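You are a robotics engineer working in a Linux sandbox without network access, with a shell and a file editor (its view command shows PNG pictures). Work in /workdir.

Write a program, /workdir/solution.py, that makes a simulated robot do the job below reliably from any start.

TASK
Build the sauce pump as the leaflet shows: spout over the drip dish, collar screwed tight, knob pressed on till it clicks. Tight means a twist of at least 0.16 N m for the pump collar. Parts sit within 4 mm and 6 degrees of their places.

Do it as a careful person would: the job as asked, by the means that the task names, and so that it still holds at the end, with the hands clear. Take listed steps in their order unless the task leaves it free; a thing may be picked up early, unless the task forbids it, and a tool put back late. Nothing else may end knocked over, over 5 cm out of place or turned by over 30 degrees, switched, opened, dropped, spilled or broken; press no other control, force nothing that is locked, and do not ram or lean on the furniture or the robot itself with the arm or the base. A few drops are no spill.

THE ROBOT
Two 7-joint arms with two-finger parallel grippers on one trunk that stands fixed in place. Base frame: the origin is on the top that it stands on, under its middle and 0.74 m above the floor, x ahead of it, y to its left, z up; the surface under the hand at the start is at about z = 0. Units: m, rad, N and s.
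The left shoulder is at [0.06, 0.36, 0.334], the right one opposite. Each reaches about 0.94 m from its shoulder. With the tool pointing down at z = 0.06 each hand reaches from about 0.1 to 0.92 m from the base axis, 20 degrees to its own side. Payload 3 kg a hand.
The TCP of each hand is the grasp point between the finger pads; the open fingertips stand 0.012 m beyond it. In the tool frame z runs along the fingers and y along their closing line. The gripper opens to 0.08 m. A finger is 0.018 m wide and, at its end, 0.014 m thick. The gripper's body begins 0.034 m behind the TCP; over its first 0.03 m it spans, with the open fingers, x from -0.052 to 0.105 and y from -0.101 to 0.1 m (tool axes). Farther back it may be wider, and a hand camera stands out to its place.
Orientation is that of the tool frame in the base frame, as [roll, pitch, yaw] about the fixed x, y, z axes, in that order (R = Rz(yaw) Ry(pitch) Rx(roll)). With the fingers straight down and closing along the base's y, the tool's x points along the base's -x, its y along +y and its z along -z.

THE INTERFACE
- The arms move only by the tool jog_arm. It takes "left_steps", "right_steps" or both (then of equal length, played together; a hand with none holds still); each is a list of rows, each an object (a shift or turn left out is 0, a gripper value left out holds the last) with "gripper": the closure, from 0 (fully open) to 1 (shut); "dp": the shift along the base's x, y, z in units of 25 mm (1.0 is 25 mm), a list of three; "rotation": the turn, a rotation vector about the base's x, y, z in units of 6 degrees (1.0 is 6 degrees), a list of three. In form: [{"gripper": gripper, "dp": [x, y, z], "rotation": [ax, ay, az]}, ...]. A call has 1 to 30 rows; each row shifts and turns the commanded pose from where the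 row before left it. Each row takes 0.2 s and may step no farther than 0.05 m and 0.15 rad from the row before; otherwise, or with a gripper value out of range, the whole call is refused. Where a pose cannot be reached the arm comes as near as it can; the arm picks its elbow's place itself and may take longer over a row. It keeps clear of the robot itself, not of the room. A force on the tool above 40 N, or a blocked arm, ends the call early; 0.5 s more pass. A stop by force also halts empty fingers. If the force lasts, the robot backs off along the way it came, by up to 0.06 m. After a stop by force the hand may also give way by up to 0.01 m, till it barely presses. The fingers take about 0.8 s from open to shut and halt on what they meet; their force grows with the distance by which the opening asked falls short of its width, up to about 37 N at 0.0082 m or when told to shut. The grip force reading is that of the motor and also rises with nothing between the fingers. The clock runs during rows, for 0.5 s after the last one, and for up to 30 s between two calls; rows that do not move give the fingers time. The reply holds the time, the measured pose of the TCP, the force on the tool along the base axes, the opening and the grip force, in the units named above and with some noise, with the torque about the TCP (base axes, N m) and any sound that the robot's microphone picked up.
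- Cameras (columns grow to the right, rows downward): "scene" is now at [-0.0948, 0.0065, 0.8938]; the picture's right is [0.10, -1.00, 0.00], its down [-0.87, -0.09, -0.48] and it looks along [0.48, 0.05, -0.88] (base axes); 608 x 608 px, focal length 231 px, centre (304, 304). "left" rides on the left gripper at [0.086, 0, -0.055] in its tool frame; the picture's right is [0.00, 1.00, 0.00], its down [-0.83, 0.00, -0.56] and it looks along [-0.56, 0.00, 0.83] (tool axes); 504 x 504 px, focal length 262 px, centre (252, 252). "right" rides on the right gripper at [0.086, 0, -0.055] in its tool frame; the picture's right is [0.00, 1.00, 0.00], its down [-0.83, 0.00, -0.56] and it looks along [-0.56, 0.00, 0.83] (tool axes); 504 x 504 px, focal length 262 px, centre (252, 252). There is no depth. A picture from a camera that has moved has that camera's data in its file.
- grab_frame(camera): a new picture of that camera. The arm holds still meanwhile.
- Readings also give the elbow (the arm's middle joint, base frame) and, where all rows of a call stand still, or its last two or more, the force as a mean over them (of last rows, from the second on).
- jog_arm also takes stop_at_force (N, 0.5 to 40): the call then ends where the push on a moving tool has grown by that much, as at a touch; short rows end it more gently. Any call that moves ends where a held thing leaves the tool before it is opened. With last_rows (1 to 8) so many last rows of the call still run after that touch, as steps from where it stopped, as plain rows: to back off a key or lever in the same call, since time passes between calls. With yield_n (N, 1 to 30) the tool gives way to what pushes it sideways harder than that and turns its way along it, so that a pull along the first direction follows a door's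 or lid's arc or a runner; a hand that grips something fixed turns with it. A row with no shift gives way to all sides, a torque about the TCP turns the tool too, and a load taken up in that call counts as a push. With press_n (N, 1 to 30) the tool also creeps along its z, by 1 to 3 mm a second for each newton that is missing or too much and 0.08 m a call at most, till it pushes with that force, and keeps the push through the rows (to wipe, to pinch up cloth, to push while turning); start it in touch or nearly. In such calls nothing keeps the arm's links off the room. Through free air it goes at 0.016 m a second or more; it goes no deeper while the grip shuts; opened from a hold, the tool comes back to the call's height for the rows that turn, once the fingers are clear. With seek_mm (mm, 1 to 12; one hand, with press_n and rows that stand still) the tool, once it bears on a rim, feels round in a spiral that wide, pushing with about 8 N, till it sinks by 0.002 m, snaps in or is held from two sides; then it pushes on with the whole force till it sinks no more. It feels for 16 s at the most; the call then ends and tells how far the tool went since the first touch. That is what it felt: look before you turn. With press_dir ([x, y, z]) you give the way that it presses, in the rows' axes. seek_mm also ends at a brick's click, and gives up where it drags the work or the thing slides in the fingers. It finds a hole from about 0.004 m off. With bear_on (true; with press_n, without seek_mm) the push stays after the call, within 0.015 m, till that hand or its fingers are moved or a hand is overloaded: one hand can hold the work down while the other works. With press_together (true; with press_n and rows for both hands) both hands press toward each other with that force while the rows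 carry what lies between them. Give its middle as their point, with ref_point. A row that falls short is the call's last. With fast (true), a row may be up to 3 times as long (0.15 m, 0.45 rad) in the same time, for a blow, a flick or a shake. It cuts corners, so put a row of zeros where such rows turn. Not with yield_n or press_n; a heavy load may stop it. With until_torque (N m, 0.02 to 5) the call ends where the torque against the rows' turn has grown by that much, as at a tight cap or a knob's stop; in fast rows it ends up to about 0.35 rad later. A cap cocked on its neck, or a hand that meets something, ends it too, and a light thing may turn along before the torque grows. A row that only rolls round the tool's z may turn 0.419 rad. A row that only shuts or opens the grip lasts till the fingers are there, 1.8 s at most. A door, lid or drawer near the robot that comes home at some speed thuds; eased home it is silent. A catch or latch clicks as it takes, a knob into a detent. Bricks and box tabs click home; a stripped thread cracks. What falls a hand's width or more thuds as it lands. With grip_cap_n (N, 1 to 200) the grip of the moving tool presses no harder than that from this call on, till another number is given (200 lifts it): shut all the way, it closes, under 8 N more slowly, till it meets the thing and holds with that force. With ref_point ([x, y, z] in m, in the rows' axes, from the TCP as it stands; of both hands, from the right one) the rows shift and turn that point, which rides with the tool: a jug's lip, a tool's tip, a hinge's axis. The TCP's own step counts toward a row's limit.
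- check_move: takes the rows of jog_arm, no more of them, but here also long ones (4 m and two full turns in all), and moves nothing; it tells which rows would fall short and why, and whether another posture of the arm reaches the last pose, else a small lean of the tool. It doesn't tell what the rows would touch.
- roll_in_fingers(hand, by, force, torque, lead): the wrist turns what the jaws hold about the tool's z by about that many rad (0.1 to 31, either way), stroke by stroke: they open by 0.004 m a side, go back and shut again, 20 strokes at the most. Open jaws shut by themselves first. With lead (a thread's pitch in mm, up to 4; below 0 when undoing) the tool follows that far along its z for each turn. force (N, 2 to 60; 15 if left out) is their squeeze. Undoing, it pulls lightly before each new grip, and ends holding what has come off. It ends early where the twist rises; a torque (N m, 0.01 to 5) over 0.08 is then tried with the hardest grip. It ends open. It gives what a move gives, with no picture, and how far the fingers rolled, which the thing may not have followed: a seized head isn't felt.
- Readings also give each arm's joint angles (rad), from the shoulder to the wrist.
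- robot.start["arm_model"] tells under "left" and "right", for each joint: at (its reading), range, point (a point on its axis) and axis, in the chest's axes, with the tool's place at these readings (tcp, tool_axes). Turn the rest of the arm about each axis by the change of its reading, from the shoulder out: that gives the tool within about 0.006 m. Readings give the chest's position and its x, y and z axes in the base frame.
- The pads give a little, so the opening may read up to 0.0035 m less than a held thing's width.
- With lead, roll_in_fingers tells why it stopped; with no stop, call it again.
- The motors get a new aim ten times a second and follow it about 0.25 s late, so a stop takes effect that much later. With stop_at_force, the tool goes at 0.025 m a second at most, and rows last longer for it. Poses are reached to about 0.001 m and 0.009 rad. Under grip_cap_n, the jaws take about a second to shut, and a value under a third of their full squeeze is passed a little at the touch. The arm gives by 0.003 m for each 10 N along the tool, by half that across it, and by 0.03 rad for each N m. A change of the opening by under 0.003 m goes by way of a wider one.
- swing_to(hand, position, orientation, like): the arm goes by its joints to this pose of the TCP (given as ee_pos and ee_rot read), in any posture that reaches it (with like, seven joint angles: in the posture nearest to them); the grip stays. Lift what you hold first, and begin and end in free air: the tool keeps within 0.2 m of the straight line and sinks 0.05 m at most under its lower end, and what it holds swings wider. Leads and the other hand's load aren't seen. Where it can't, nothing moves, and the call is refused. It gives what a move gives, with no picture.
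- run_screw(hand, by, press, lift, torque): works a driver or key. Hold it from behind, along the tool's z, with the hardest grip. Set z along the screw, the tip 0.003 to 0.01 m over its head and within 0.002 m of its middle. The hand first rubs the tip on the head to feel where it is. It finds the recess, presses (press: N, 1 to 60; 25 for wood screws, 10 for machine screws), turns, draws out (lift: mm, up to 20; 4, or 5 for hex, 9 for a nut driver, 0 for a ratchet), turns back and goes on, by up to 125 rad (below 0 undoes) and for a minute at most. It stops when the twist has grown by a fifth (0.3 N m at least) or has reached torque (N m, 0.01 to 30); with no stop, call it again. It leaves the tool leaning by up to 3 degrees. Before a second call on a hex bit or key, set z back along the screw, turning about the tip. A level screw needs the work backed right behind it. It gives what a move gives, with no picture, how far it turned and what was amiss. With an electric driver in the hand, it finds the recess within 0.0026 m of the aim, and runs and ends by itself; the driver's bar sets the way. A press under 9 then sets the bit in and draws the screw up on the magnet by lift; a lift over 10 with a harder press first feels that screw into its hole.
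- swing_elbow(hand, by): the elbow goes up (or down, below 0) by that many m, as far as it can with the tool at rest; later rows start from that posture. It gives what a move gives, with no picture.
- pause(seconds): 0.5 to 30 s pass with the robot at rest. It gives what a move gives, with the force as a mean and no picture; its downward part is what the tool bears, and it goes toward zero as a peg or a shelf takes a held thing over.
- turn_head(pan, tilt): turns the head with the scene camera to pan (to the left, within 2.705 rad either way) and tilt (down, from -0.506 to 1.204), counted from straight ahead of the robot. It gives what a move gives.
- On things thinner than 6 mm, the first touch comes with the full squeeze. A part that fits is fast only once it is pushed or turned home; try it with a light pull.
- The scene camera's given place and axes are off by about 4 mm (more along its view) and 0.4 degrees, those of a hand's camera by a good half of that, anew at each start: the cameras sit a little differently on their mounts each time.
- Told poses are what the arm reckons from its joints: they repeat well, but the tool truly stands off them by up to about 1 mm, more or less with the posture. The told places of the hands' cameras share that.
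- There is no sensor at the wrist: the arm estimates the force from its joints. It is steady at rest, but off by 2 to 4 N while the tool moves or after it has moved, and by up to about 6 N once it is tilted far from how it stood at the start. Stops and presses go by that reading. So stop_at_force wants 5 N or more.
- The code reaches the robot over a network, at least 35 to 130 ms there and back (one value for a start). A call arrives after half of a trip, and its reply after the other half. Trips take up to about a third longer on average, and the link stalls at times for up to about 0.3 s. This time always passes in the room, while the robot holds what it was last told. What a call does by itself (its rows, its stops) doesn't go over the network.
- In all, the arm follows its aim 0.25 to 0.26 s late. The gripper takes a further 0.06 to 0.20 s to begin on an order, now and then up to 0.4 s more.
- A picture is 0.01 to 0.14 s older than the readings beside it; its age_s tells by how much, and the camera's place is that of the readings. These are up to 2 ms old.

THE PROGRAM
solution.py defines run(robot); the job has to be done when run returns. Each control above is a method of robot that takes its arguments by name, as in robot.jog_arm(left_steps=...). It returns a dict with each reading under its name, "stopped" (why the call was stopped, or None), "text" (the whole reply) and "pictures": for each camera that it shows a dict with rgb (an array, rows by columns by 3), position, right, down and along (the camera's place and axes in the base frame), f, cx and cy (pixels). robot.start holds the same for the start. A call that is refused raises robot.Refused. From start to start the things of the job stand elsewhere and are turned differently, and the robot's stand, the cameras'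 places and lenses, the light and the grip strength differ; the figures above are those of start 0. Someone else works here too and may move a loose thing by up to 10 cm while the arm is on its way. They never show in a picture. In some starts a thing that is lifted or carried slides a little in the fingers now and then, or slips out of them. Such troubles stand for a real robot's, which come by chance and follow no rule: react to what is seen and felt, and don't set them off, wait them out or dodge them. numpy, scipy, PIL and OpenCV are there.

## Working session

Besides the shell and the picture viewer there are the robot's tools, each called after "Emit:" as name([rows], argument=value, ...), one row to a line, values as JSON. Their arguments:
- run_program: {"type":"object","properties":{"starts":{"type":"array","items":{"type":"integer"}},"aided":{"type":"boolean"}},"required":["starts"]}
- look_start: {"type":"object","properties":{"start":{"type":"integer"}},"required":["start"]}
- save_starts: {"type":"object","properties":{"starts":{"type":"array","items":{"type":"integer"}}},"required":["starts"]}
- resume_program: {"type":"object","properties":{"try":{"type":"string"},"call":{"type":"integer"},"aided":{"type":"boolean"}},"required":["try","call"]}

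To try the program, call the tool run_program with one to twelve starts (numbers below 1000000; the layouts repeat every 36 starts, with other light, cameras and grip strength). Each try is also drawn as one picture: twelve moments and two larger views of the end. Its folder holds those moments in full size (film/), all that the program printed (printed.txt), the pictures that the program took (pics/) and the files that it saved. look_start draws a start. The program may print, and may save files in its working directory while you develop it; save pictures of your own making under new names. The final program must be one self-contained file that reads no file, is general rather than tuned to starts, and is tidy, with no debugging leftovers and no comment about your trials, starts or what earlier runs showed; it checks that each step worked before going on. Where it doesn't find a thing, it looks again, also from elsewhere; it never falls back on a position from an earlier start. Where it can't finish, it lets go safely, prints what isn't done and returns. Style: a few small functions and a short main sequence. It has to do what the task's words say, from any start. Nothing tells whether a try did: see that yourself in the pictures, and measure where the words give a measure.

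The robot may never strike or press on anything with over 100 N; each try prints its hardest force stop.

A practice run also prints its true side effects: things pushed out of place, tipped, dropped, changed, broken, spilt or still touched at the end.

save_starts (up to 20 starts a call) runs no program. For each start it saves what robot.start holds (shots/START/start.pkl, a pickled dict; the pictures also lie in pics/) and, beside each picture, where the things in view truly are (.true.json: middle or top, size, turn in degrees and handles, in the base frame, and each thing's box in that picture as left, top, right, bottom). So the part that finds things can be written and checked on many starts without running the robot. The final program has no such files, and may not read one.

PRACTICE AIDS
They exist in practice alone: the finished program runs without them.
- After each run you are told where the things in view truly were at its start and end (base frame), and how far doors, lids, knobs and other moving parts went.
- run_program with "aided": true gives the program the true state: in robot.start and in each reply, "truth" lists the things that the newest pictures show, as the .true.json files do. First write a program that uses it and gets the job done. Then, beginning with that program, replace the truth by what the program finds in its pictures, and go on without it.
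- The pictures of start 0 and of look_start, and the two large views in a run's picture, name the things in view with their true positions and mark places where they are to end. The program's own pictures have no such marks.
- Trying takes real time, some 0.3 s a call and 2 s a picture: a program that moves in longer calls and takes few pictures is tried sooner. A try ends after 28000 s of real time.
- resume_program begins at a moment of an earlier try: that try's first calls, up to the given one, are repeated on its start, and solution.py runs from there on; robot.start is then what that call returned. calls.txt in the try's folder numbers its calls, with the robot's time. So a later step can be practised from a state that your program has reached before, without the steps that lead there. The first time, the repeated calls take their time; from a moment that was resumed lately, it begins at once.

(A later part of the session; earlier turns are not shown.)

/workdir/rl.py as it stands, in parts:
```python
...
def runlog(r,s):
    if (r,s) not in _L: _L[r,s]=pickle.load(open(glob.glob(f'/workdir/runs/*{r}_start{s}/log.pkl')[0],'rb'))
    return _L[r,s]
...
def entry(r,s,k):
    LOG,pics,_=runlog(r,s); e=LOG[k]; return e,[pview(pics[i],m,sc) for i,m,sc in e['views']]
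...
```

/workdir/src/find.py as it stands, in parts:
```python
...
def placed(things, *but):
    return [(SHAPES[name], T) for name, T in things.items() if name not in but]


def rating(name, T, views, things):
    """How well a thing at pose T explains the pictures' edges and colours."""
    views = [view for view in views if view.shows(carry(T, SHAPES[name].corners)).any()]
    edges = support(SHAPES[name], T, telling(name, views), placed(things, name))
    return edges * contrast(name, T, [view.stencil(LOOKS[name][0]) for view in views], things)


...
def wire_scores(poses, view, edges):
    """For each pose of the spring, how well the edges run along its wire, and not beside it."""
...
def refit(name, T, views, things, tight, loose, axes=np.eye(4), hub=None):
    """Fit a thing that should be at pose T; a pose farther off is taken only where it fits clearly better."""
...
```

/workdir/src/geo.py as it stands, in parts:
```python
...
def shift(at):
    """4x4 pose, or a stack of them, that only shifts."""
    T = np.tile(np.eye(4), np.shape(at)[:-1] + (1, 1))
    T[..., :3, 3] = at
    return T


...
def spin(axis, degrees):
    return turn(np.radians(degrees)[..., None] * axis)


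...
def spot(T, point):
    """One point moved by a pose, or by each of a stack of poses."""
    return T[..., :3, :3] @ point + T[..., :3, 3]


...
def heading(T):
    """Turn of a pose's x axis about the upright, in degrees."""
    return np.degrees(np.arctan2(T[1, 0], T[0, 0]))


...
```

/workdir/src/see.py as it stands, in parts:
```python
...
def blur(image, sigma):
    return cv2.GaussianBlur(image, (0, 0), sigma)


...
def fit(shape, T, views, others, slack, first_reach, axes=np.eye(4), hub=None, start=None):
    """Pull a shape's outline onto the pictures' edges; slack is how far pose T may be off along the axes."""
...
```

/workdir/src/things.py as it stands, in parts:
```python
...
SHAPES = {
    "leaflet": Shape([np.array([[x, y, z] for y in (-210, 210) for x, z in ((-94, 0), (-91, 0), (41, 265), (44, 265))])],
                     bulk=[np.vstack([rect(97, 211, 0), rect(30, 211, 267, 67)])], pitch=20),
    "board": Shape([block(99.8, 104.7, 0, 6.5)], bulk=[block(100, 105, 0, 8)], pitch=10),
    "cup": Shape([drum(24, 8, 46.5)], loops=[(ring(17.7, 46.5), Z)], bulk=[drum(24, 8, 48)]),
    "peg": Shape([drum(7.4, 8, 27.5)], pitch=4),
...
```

View /workdir/v/a.png

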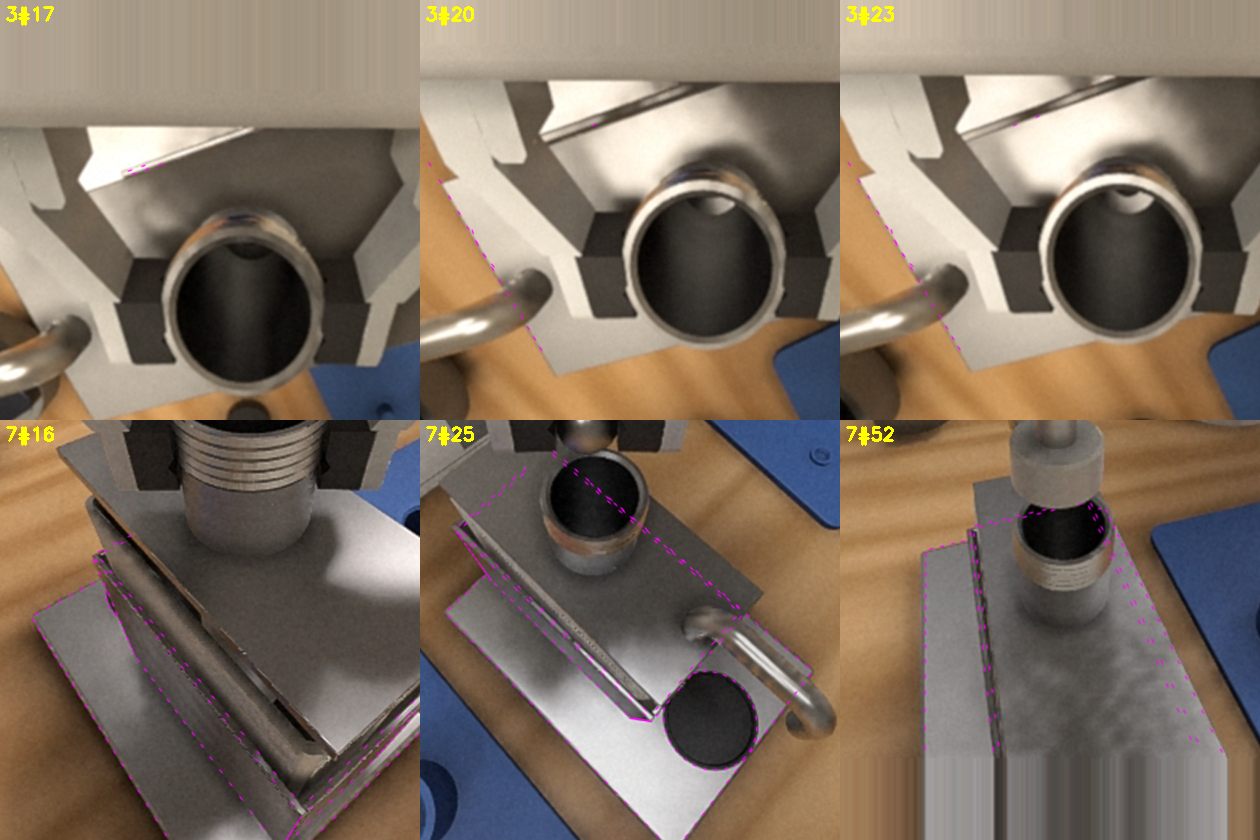

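```bash
cd /workdir && cat > t10.py <<'E'
exec(open('/workdir/rl.py').read().split("if __name__")[0])
def tpose(name,t):
    T=spin(Z,t['yaw']-90); return shift(np.array(t['centre'])-spot(T,SHAPES[name].middle))@T
rng=np.random.default_rng(1)
cases=[]
for r,s in (('021',7),('021',3),('019',1),('019',7)):
    LOG,pics,st=runlog(r,s); seen=set()
    for k,e in enumerate(LOG[:110]):
        if e['kind']!='sight_built': continue
        key=tuple(v[0] for v in e['views']); load=[n for n,_ in e['views'][-1][2]]
        host={'jar':'stand','body':'jar'}.get(load[0] if load else None,'body')
        if e['name']!=host or key in seen: continue
        seen.add(key); t=pics[key[-1]]['truth'].get(host)
        if t: cases.append((r,s,k,host,load,t))
print(len(cases))
for r,s,k,host,load,t in cases:
    e,V=entry(r,s,k); T0=tpose(host,t); T0=shift(Z*({'stand':0,'jar':.015,'body':.027}[host]-T0[2,3]))@T0
    if host=='body' and s==3 and r=='021': T0=shift(e['P'][:3,3]*[1,1,0]+.027*Z)@spin(Z,heading(e['P'])) if 0 else T0
    out=[]
    for sl in ((.002,.002,.0015,.005,.005,.02),(.0007,.0007,.0003,.001,.001,.007),(.0004,.0004,.00015,.001,.001,.004)):
        E=[]
        for n in range(4):
            P=fit(SHAPES[host],shift(.0025*np.array([np.cos(n*1.57+.5),np.sin(n*1.57+.5),0]))@T0,V,placed(e['things'],host),np.array(sl),5,hub=0*X)
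            E.append((P-T0)[:3,3]*1000)
        E=np.array(E); out.append(f"{E.mean(0).round(1)} ±{E.std(0).max():.1f}")
    print(r,s,k,host,load,len(V),' | '.join(out))
E
python3 t10.py
```

```text
113
021 7 4 stand ['jar'] 1 [-0.1  0.3 -0.2] ±0.2 | [-0.1  0.2 -0.1] ±0.5 | [-0.   0.1 -0. ] ±0.8
021 7 6 stand ['jar'] 2 [0.2 0.4 0.1] ±0.5 | [ 0.1  0.2 -0.1] ±0.3 | [ 0.1  0.2 -0. ] ±0.6
021 7 14 jar ['body'] 1 [1.8 0.5 0.1] ±0.3 | [1.6 0.5 0. ] ±0.3 | [0.4 0.4 0. ] ±1.5
021 7 17 jar ['body'] 2 [ 1.5  1.3 -0.6] ±0.8 | [ 1.6  1.1 -0. ] ±1.0 | [0.4 1.  0. ] ±1.6
021 7 20 body [] 1 [ 0.3  1.6 -1.1] ±0.1 | [ 1.2  0.6 -0.3] ±0.1 | [ 1.1  0.5 -0.1] ±0.3
021 7 27 body ['ball'] 1 [ 0.2 -0.4  0.1] ±1.6 | [-0.2 -0.2 -0. ] ±1.2 | [-0.2 -0.2 -0. ] ±1.3
021 7 31 body ['ball'] 2 [ 0.4 -0.5  0.5] ±1.7 | [-0.1 -0.2  0.1] ±1.2 | [-0.1 -0.2  0. ] ±1.3
021 7 39 body ['spring'] 1 [ 1.5  0.5 -0.1] ±0.2 | [1.2 0.3 0. ] ±0.3 | [0.8 0.  0. ] ±0.7
021 7 43 body ['spring'] 2 [1.6 0.7 0. ] ±0.1 | [1.3 0.3 0.1] ±0.4 | [1.1 0.1 0. ] ±0.6
021 7 47 body ['spring'] 2 [1.3 0.2 0.2] ±0.4 | [1.5 0.2 0.1] ±0.5 | [1.2 0.1 0. ] ±0.6
021 7 54 body ['plunger'] 1 [-0.2  0.7  0.3] ±1.2 | [-0.4  0.6  0.1] ±1.2 | [-0.2  0.4  0. ] ±1.4
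021 7 58 body ['plunger'] 2 [1.6 1.1 2.6] ±1.3 | [0.  1.4 0.6] ±0.5 | [-0.2  1.4  0.2] ±0.5
021 7 62 body ['plunger'] 2 [1.2 1.3 2.2] ±1.9 | [-0.1  1.5  0.7] ±0.6 | [-0.4  1.4  0.2] ±0.6
021 7 66 body ['plunger'] 2 [1.3 1.3 1.9] ±1.1 | [0.3 1.4 0.6] ±1.0 | [0.  1.4 0.2] ±0.9
021 7 69 body [] 1 [0.4 1.6 1.7] ±0.6 | [-0.8  1.8  0.4] ±0.4 | [-0.8  1.5  0.2] ±0.7
021 7 77 body ['collar'] 1 [0.2 1.6 1.5] ±2.0 | [-0.2  1.6  0.2] ±1.3 | [-0.1  1.4  0.1] ±1.5
021 7 82 body ['collar'] 2 [-0.5  1.7  0.9] ±1.5 | [-0.4  1.6  0.4] ±1.2 | [-0.3  1.5  0.2] ±1.3
021 7 87 body ['collar'] 2 [-0.1  2.   1.2] ±0.5 | [-0.3  1.8  0.6] ±0.5 | [-0.4  1.6  0.3] ±0.6
021 7 90 body [] 1 [0.1 1.3 1.3] ±0.3 | [-0.4  1.3  0.2] ±0.6 | [-0.1  1.2  0. ] ±1.1
021 7 94 body [] 1 [-0.3 -0.   0.9] ±0.1 | [-0.3  0.   0.3] ±0.1 | [-0.2 -0.   0.1] ±0.4
021 7 97 body [] 1 [-0.5 -0.2  0.9] ±0.1 | [-0.4 -0.2  0.5] ±0.1 | [-0.3 -0.4  0.2] ±0.4
021 7 100 body [] 1 [-0.4  0.4  1.1] ±0.1 | [-0.3  0.4  0.3] ±0.1 | [-0.3  0.2  0.1] ±0.4
021 7 103 body [] 1 [-0.4  0.3  1. ] ±0.1 | [-0.4  0.2  0.5] ±0.1 | [-0.3  0.1  0.1] ±0.4
021 7 106 body [] 1 [-0.6  0.1  1.1] ±0.1 | [-0.6  0.1  0.4] ±0.1 | [-0.5 -0.   0.1] ±0.4
021 7 109 body [] 1 [-0.8  0.2  1.4] ±0.1 | [-0.7  0.   0.6] ±0.2 | [-0.6 -0.2  0.2] ±0.4
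021 3 4 stand ['jar'] 1 [ 0.4 -1.8  1.2] ±0.1 | [ 0.2 -1.6  0.1] ±0.4 | [ 0.1 -1.4  0. ] ±0.7
021 3 6 stand ['jar'] 2 [ 0.5 -1.6  1.7] ±0.0 | [ 0.2 -1.5  0.3] ±0.2 | [ 0.1 -1.3  0.1] ±0.4
021 3 18 jar ['body'] 1 [-0.1 -0.2 -0. ] ±1.8 | [-0.  -0.2 -0. ] ±1.8 | [-0.  -0.1 -0. ] ±1.8
021 3 21 jar ['body'] 2 [0.  0.2 0. ] ±2.1 | [-0.1 -0.2 -0. ] ±1.8 | [-0.  -0.2 -0. ] ±1.8
021 3 24 jar ['body'] 2 [-0.5 -1.1  0.2] ±3.0 | [-0.2 -0.2 -0. ] ±1.5 | [-0.2 -0.2 -0. ] ±1.6
021 3 27 body [] 1 [ 2.2 -0.8  2. ] ±0.1 | [ 1.7 -1.1  0.5] ±0.3 | [ 0.9 -1.   0.1] ±1.0
021 3 34 body ['ball'] 1 [ 0.4  1.5 -0. ] ±0.1 | [1.2 1.9 0.1] ±0.1 | [ 1.1  1.8 -0. ] ±0.3
021 3 38 body ['ball'] 2 [-0.   1.4 -0.1] ±0.1 | [1.2 2.2 0.2] ±0.1 | [ 1.1  2.  -0. ] ±0.2
021 3 48 body ['spring'] 1 [ 2.6 -1.5  1. ] ±0.1 | [ 2.6 -1.7  0.1] ±0.1 | [ 1.5 -1.2 -0. ] ±1.1
021 3 52 body ['spring'] 2 [ 2.2 -1.3  0.9] ±0.1 | [ 2.6 -1.6  0.2] ±0.1 | [ 2.3 -1.5  0. ] ±0.2
021 3 56 body ['spring'] 2 [ 2.3 -2.   1.3] ±0.1 | [ 2.6 -1.5  0.3] ±0.1 | [ 2.3 -1.4  0.1] ±0.2
021 3 63 body ['plunger'] 1 [ 0.5  0.7 -0. ] ±0.2 | [ 0.4  0.9 -0. ] ±0.3 | [ 0.3  0.7 -0. ] ±0.7
021 3 67 body ['plunger'] 2 [0.2 0.7 0.2] ±0.2 | [ 0.5  0.9 -0. ] ±0.2 | [ 0.4  0.8 -0. ] ±0.4
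021 3 71 body ['plunger'] 2 [0.6 0.9 0.3] ±0.5 | [ 0.6  1.1 -0. ] ±0.2 | [ 0.4  0.9 -0. ] ±0.4
021 3 74 body [] 1 [-0.1  1.6  0.3] ±0.1 | [-0.1  1.5  0. ] ±0.2 | [-0.   1.3 -0. ] ±0.5
021 3 82 body ['collar'] 1 [0.4 1.8 0.3] ±0.1 | [0.5 1.6 0. ] ±0.2 | [ 0.4  1.4 -0. ] ±0.4
021 3 87 body ['collar'] 2 [0.1 1.5 0. ] ±0.1 | [0.6 1.7 0.1] ±0.1 | [ 0.5  1.5 -0. ] ±0.2
021 3 92 body ['collar'] 2 [0.6 1.9 0.5] ±0.1 | [0.6 1.8 0.3] ±0.1 | [0.5 1.6 0.1] ±0.2
021 3 95 body [] 1 [1.1 1.4 0.3] ±0.1 | [1.  1.2 0. ] ±0.2 | [ 0.8  1.1 -0.1] ±0.4
021 3 99 body [] 1 [1.  1.3 0.4] ±0.1 | [1.  1.2 0. ] ±0.2 | [ 0.8  1.  -0. ] ±0.4
021 3 102 body [] 1 [0.8 1.5 0.3] ±0.1 | [0.8 1.4 0.1] ±0.1 | [ 0.7  1.3 -0. ] ±0.3
021 3 105 body [] 1 [1.1 1.6 0.2] ±0.1 | [ 1.1  1.6 -0. ] ±0.1 | [ 0.9  1.3 -0.1] ±0.4
021 3 108 body [] 1 [1.2 2.  0.5] ±0.1 | [1.2 1.9 0.1] ±0.1 | [ 1.   1.6 -0. ] ±0.3
019 1 4 stand ['jar'] 1 [ 0.1  1.6 -1.4] ±1.8 | [ 0.   1.1 -0. ] ±1.8 | [ 0.   0.2 -0. ] ±1.8
019 1 6 stand ['jar'] 2 [ 0.1  1.7 -1.6] ±1.8 | [ 0.   1.2 -0. ] ±1.8 | [0.  0.9 0. ] ±1.8
019 1 12 jar ['body'] 1 [-0.  0.  0.] ±1.8 | [-0.  0.  0.] ±1.8 | [-0.  0.  0.] ±1.8
019 1 14 jar ['body'] 2 [0.9 0.2 0.9] ±1.7 | [0.5 0.6 0.2] ±2.3 | [0.2 0.7 0.1] ±1.9
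019 1 15 body [] 1 [-0.2  0.5 -0.9] ±1.7 | [-0.3 -0.2 -0.3] ±2.2 | [-0.2 -0.5 -0.1] ±2.4
019 1 20 body ['ball'] 1 [3.  0.1 0. ] ±0.1 | [ 1.9 -0.2  0.2] ±0.2 | [ 1.5 -0.1  0.1] ±0.5
019 1 22 body ['ball'] 2 [ 2.8  0.9 -0.5] ±0.5 | [ 2.  -0.3 -0.2] ±0.1 | [ 1.7 -0.4 -0. ] ±0.3
019 1 28 body ['spring'] 1 [-1.1  1.4 -0.2] ±0.7 | [-0.4  1.4 -0. ] ±0.6 | [-0.3  1.3 -0. ] ±0.7
019 1 30 body ['spring'] 2 [-1.   1.4  0.2] ±0.9 | [-0.5  1.4  0.1] ±0.7 | [-0.5  1.3  0. ] ±0.7
019 1 33 body ['spring'] 1 [1.4 1.3 1.6] ±1.8 | [0.4 1.2 0.3] ±1.3 | [0.2 0.8 0.1] ±1.7
019 1 35 body ['spring'] 2 [0.2 1.8 0.8] ±1.6 | [0.  1.7 0.2] ±0.9 | [-0.1  1.5  0.1] ±0.8
019 1 38 body ['spring'] 1 [-1.2  1.   0.2] ±0.4 | [-0.5  1.   0.1] ±0.3 | [-0.5  0.9  0.1] ±0.5
019 1 40 body ['spring'] 2 [-1.7  0.8 -0. ] ±0.4 | [-1.  1. -0.] ±0.5 | [-0.9  0.9 -0. ] ±0.6
019 1 43 body ['spring'] 1 [0.1 2.8 0.7] ±1.2 | [-0.2  2.5  0.3] ±0.6 | [-0.1  2.4  0.1] ±0.8
019 1 45 body ['spring'] 2 [-0.4  2.8  0.7] ±0.7 | [-0.5  2.6  0.4] ±1.1 | [-0.4  2.4  0.2] ±1.2
019 1 50 body ['plunger'] 1 [-0.5  1.6  2.1] ±1.4 | [0.1 0.6 0.1] ±0.6 | [ 0.   0.7 -0. ] ±1.2
019 1 52 body ['plunger'] 2 [-0.5  2.4  4. ] ±3.5 | [0.2 0.6 0.1] ±0.7 | [0.  0.8 0. ] ±1.2
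019 1 72 body ['collar'] 3 [ 2.3  0.6 -1. ] ±0.6 | [ 1.4  0.3 -0.6] ±0.8 | [ 1.2  0.1 -0.2] ±0.9
019 1 74 body [] 1 [2.1 0.  0. ] ±0.1 | [ 1.8 -0.   0. ] ±0.2 | [ 1.3 -0.1  0. ] ±0.7
019 1 75 body [] 1 [ 1.8  0.1 -0.1] ±0.2 | [ 1.6 -0.1 -0. ] ±0.2 | [ 1.3 -0.1 -0. ] ±0.5
019 1 76 body [] 1 [ 2.3 -0.2 -0.2] ±0.1 | [ 1.9 -0.3  0. ] ±0.3 | [ 1.4 -0.3  0. ] ±0.8
019 1 77 body [] 1 [ 2.  -0.3 -0.2] ±0.1 | [ 1.8 -0.4 -0.1] ±0.2 | [ 1.4 -0.4 -0. ] ±0.5
019 1 79 body [] 1 [ 1.5  0.5 -0.7] ±0.2 | [ 1.1  0.1 -0.1] ±0.2 | [ 0.8  0.  -0. ] ±0.6
019 1 80 body [] 1 [ 1.3  0.3 -0.4] ±0.1 | [ 1.   0.1 -0.1] ±0.2 | [ 0.9 -0.  -0. ] ±0.4
019 1 81 body [] 1 [ 2.6  0.6 -0.2] ±0.1 | [2.1 0.3 0. ] ±0.3 | [1.5 0.1 0. ] ±0.8
019 1 82 body [] 1 [ 2.   0.4 -0.3] ±0.1 | [ 1.7  0.2 -0. ] ±0.2 | [1.4 0.2 0. ] ±0.5
019 1 83 body [] 1 [ 2.4  0.1 -0.3] ±0.1 | [ 1.9 -0.2 -0. ] ±0.2 | [ 1.4 -0.3 -0. ] ±0.7
019 1 84 body [] 1 [ 2.2  0.2 -0.2] ±0.1 | [ 1.8 -0.   0. ] ±0.2 | [ 1.5 -0.1  0. ] ±0.5
019 1 85 body [] 1 [ 2.4  0.2 -0.5] ±0.1 | [ 1.9 -0.1 -0.1] ±0.2 | [ 1.5 -0.1  0. ] ±0.6
019 1 86 body [] 1 [ 1.8 -0.3 -0.3] ±0.1 | [ 1.5 -0.5 -0.1] ±0.2 | [ 1.2 -0.4 -0. ] ±0.4
019 7 4 stand ['jar'] 1 [ 0.4  0.1 -0.2] ±0.2 | [0.5 0.1 0. ] ±0.5 | [ 0.4  0.  -0. ] ±0.8
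019 7 6 stand ['jar'] 2 [ 0.4  0.3 -0.3] ±0.4 | [ 0.4  0.2 -0.1] ±0.3 | [ 0.4  0.2 -0. ] ±0.5
019 7 12 jar ['body'] 1 [ 0.8  0.8 -0.8] ±1.2 | [ 0.6  0.4 -0. ] ±1.2 | [0.4 0.4 0. ] ±1.4
019 7 14 jar ['body'] 2 [ 1.1  1.3 -0.5] ±1.8 | [ 1.4  0.8 -0. ] ±1.2 | [0.7 0.7 0. ] ±1.3
019 7 15 body [] 1 [ 1.3  1.9 -0.7] ±0.2 | [ 1.9  1.4 -0. ] ±0.2 | [1.6 1.2 0. ] ±0.5
019 7 20 body ['ball'] 1 [2.6 0.5 0.2] ±0.6 | [2.1 0.6 0.2] ±0.2 | [1.8 0.6 0.1] ±0.4
019 7 22 body ['ball'] 2 [2.6 0.9 0.1] ±0.8 | [2.1 0.6 0.1] ±0.2 | [2.  0.5 0.2] ±0.2
019 7 28 body ['spring'] 1 [-0.2  1.2  2.7] ±0.4 | [0.6 0.8 0.2] ±0.6 | [0.4 0.6 0. ] ±1.0
019 7 30 body ['spring'] 2 [-1.   1.8  3.9] ±0.3 | [0.5 0.9 0.6] ±0.5 | [0.6 0.7 0.1] ±0.8
019 7 33 body ['spring'] 1 [-0.5  1.3  2.8] ±0.2 | [0.4 0.8 0.2] ±0.5 | [0.3 0.4 0. ] ±0.9
019 7 35 body ['spring'] 2 [-1.1  1.3  3.2] ±0.6 | [0.5 0.8 0.4] ±0.4 | [0.5 0.6 0.1] ±0.9
019 7 40 body ['plunger'] 1 [0.5 1.7 1.4] ±0.2 | [-0.3  1.6  0.3] ±0.3 | [-0.2  1.4  0.1] ±0.9
019 7 42 body ['plunger'] 2 [0.3 1.7 1.3] ±0.7 | [-0.2  1.7  0.6] ±0.3 | [-0.4  1.5  0.2] ±0.5
019 7 45 body ['plunger'] 1 [0.5 1.7 1.3] ±0.2 | [-0.3  1.7  0.3] ±0.3 | [-0.   1.5  0. ] ±1.1
019 7 47 body ['plunger'] 2 [0.3 1.6 1.5] ±0.5 | [-0.3  1.7  0.6] ±0.2 | [-0.5  1.5  0.2] ±0.5
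019 7 62 body ['collar'] 3 [ 0.1 -0.2  2.6] ±2.4 | [ 0.4 -0.2  1.4] ±2.2 | [0.9 0.3 0.3] ±1.5
019 7 72 body ['collar'] 3 [ 2.5  0.5 -0.3] ±0.1 | [ 1.3 -0.2  0.1] ±0.1 | [ 1.2 -0.1  0.1] ±0.2
019 7 74 body [] 1 [ 1.5  0.6 -0.3] ±0.1 | [ 1.3  0.4 -0.1] ±0.2 | [ 0.9  0.4 -0. ] ±0.7
019 7 75 body [] 1 [ 1.7  0.5 -0.3] ±0.1 | [ 1.6  0.3 -0.1] ±0.1 | [ 1.3  0.3 -0. ] ±0.4
019 7 76 body [] 1 [ 1.7  0.3 -0.3] ±0.2 | [ 1.5  0.  -0.1] ±0.2 | [ 1.   0.1 -0. ] ±0.7
019 7 77 body [] 1 [1.7 0.4 0.1] ±0.1 | [1.4 0.3 0. ] ±0.2 | [1.1 0.3 0. ] ±0.5
019 7 78 body [] 1 [ 2.   0.8 -0.2] ±0.1 | [ 1.8  0.6 -0. ] ±0.2 | [ 1.2  0.6 -0. ] ±0.8
019 7 79 body [] 1 [ 1.9  0.4 -0.3] ±0.1 | [ 1.7  0.3 -0.1] ±0.1 | [ 1.4  0.3 -0. ] ±0.5
019 7 80 body [] 1 [ 1.7  0.5 -0.4] ±0.1 | [ 1.5  0.3 -0.1] ±0.2 | [ 1.   0.3 -0. ] ±0.8
019 7 81 body [] 1 [1.7 0.2 0.1] ±0.1 | [ 1.5  0.2 -0. ] ±0.2 | [ 1.2  0.3 -0. ] ±0.5
019 7 82 body [] 1 [ 2.3  0.4 -0.2] ±0.2 | [ 2.1  0.3 -0. ] ±0.2 | [ 1.4  0.3 -0. ] ±0.8
019 7 83 body [] 1 [ 2.3  0.7 -0.2] ±0.1 | [ 2.1  0.6 -0. ] ±0.2 | [1.6 0.6 0. ] ±0.5
019 7 84 body [] 1 [ 1.7  0.8 -0.2] ±0.1 | [ 1.4  0.6 -0. ] ±0.3 | [0.9 0.5 0. ] ±0.8
019 7 85 body [] 1 [ 1.6  1.1 -0.2] ±0.1 | [ 1.4  1.  -0. ] ±0.2 | [1.1 0.8 0. ] ±0.5
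019 7 87 body [] 1 [ 2.2  0.2 -0.2] ±0.1 | [ 1.9  0.  -0. ] ±0.2 | [ 1.3  0.1 -0. ] ±0.8
019 7 88 body [] 1 [ 2.3  0.4 -0.2] ±0.1 | [ 2.   0.2 -0.1] ±0.2 | [ 1.5  0.3 -0. ] ±0.6
019 7 89 body [] 1 [ 1.6 -0.2  0.2] ±0.1 | [ 1.3 -0.2 -0. ] ±0.2 | [ 1.  -0.2 -0. ] ±0.6
019 7 90 body [] 1 [ 1.7 -0.2 -0. ] ±0.1 | [ 1.4 -0.2 -0. ] ±0.2 | [ 1.1 -0.2 -0. ] ±0.5
019 7 91 body [] 1 [2.4 0.8 0. ] ±0.2 | [2.1 0.8 0. ] ±0.2 | [1.5 0.6 0. ] ±0.7
019 7 92 body [] 1 [2.3 0.6 0.3] ±0.1 | [2.1 0.6 0.2] ±0.1 | [1.7 0.6 0. ] ±0.5
```

```bash
cd /workdir && cat > t11.py <<'E'
exec(open('/workdir/rl.py').read().split("if __name__")[0])
def best(view,T):
    edges=blur(view.edges,.7); a=np.arange(0,360,3.)
    return wire_scores(T@spin(Z,a),view,edges).max()
for r,s in (('021',7),('021',3),('019',1),('019',7)):
    LOG,pics,st=runlog(r,s)
    for k,e in enumerate(LOG[:110]):
        if e['name']!='spring' or e['kind']!='sight': continue
        e,V=entry(r,s,k); out=[]
        for d in ([0,0,0],[.04,0,0],[-.04,0,0],[0,.04,0],[0,-.04,0],[.03,.03,0],[0,0.015,0],[.015,0,0]):
            T=refit('spring',shift(np.array(d))@e['T'],V,e['things'],e['tight'],(.01,.01,.001,.03,.03,.25))
            out.append(f"{best(V[-1],T):.2f}/{rating('spring',T,V,e['things']):.2f}/{norm((T-e['P'])[:3,3])*1000:.0f}")
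        print(r,s,k,*out)
    print('load',[round(float(best(entry(r,s,k)[1][-1],e['P'])),2) for k,e in enumerate(LOG[:110]) if e['name']=='spring' and e['kind']=='sight_load'])
E
python3 t11.py; rm -f v/a.png; S=2 python3 rl.py 021:3:39,40,42 021:7:32,33,44
```

```text
021 7 32 0.16/0.17/1 0.15/0.15/2 0.15/0.10/1 0.16/0.21/2 0.15/0.23/1 0.09/0.00/31 0.16/0.18/1 0.16/0.18/1
021 7 33 0.15/0.45/3 0.15/0.27/1 0.03/0.00/44 0.16/0.24/1 0.15/0.35/2 0.16/0.19/2 0.15/0.27/1 0.16/0.25/1
load [0.19, 0.2, 0.18, 0.18, 0.18]
021 3 39 0.16/0.06/0 0.16/0.05/3 0.16/0.07/2 0.17/0.06/2 0.16/0.07/1 0.14/0.09/9 0.17/0.06/2 0.16/0.06/2
021 3 40 0.15/0.09/0 0.13/0.10/1 0.15/0.08/1 0.11/0.10/4 0.12/0.08/8 0.14/0.08/1 0.14/0.08/1 0.15/0.08/1
021 3 41 0.08/0.00/18 0.07/0.00/34 0.04/0.00/42 0.08/0.00/17 0.04/0.00/59 0.08/0.00/43 0.08/0.00/22 0.06/0.00/18
021 3 42 0.14/0.25/0 0.14/0.25/3 0.14/0.24/5 0.14/0.22/1 0.14/0.20/6 0.13/0.26/2 0.15/0.27/1 0.14/0.24/4
load [0.21, 0.19, 0.21, 0.21, 0.21]
019 1 23 0.23/0.47/5 0.14/0.32/13 0.18/0.48/5 0.18/0.38/5 0.18/0.50/7 0.20/0.43/6 0.22/0.46/5 0.22/0.46/6
019 1 24 0.21/0.50/2 0.21/0.46/3 0.16/0.56/2 0.09/0.00/34 0.21/0.53/3 0.20/0.48/3 0.21/0.59/1 0.21/0.52/2
load [0.18, 0.19, 0.19, 0.18, 0.19, 0.19, 0.18, 0.18, 0.11, 0.11, 0.09, 0.12, 0.12]
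019 7 23 0.16/0.22/12 0.14/0.17/5 0.15/0.17/12 0.15/0.24/13 0.14/0.16/2 0.15/0.20/13 0.16/0.22/11 0.16/0.22/11
019 7 24 0.15/0.15/5 0.15/0.17/7 0.14/0.10/10 0.14/0.02/11 0.15/0.14/6 0.14/0.19/3 0.15/0.12/10 0.15/0.16/5
load [0.14, 0.13, 0.13, 0.11, 0.11, 0.13, 0.16]
```

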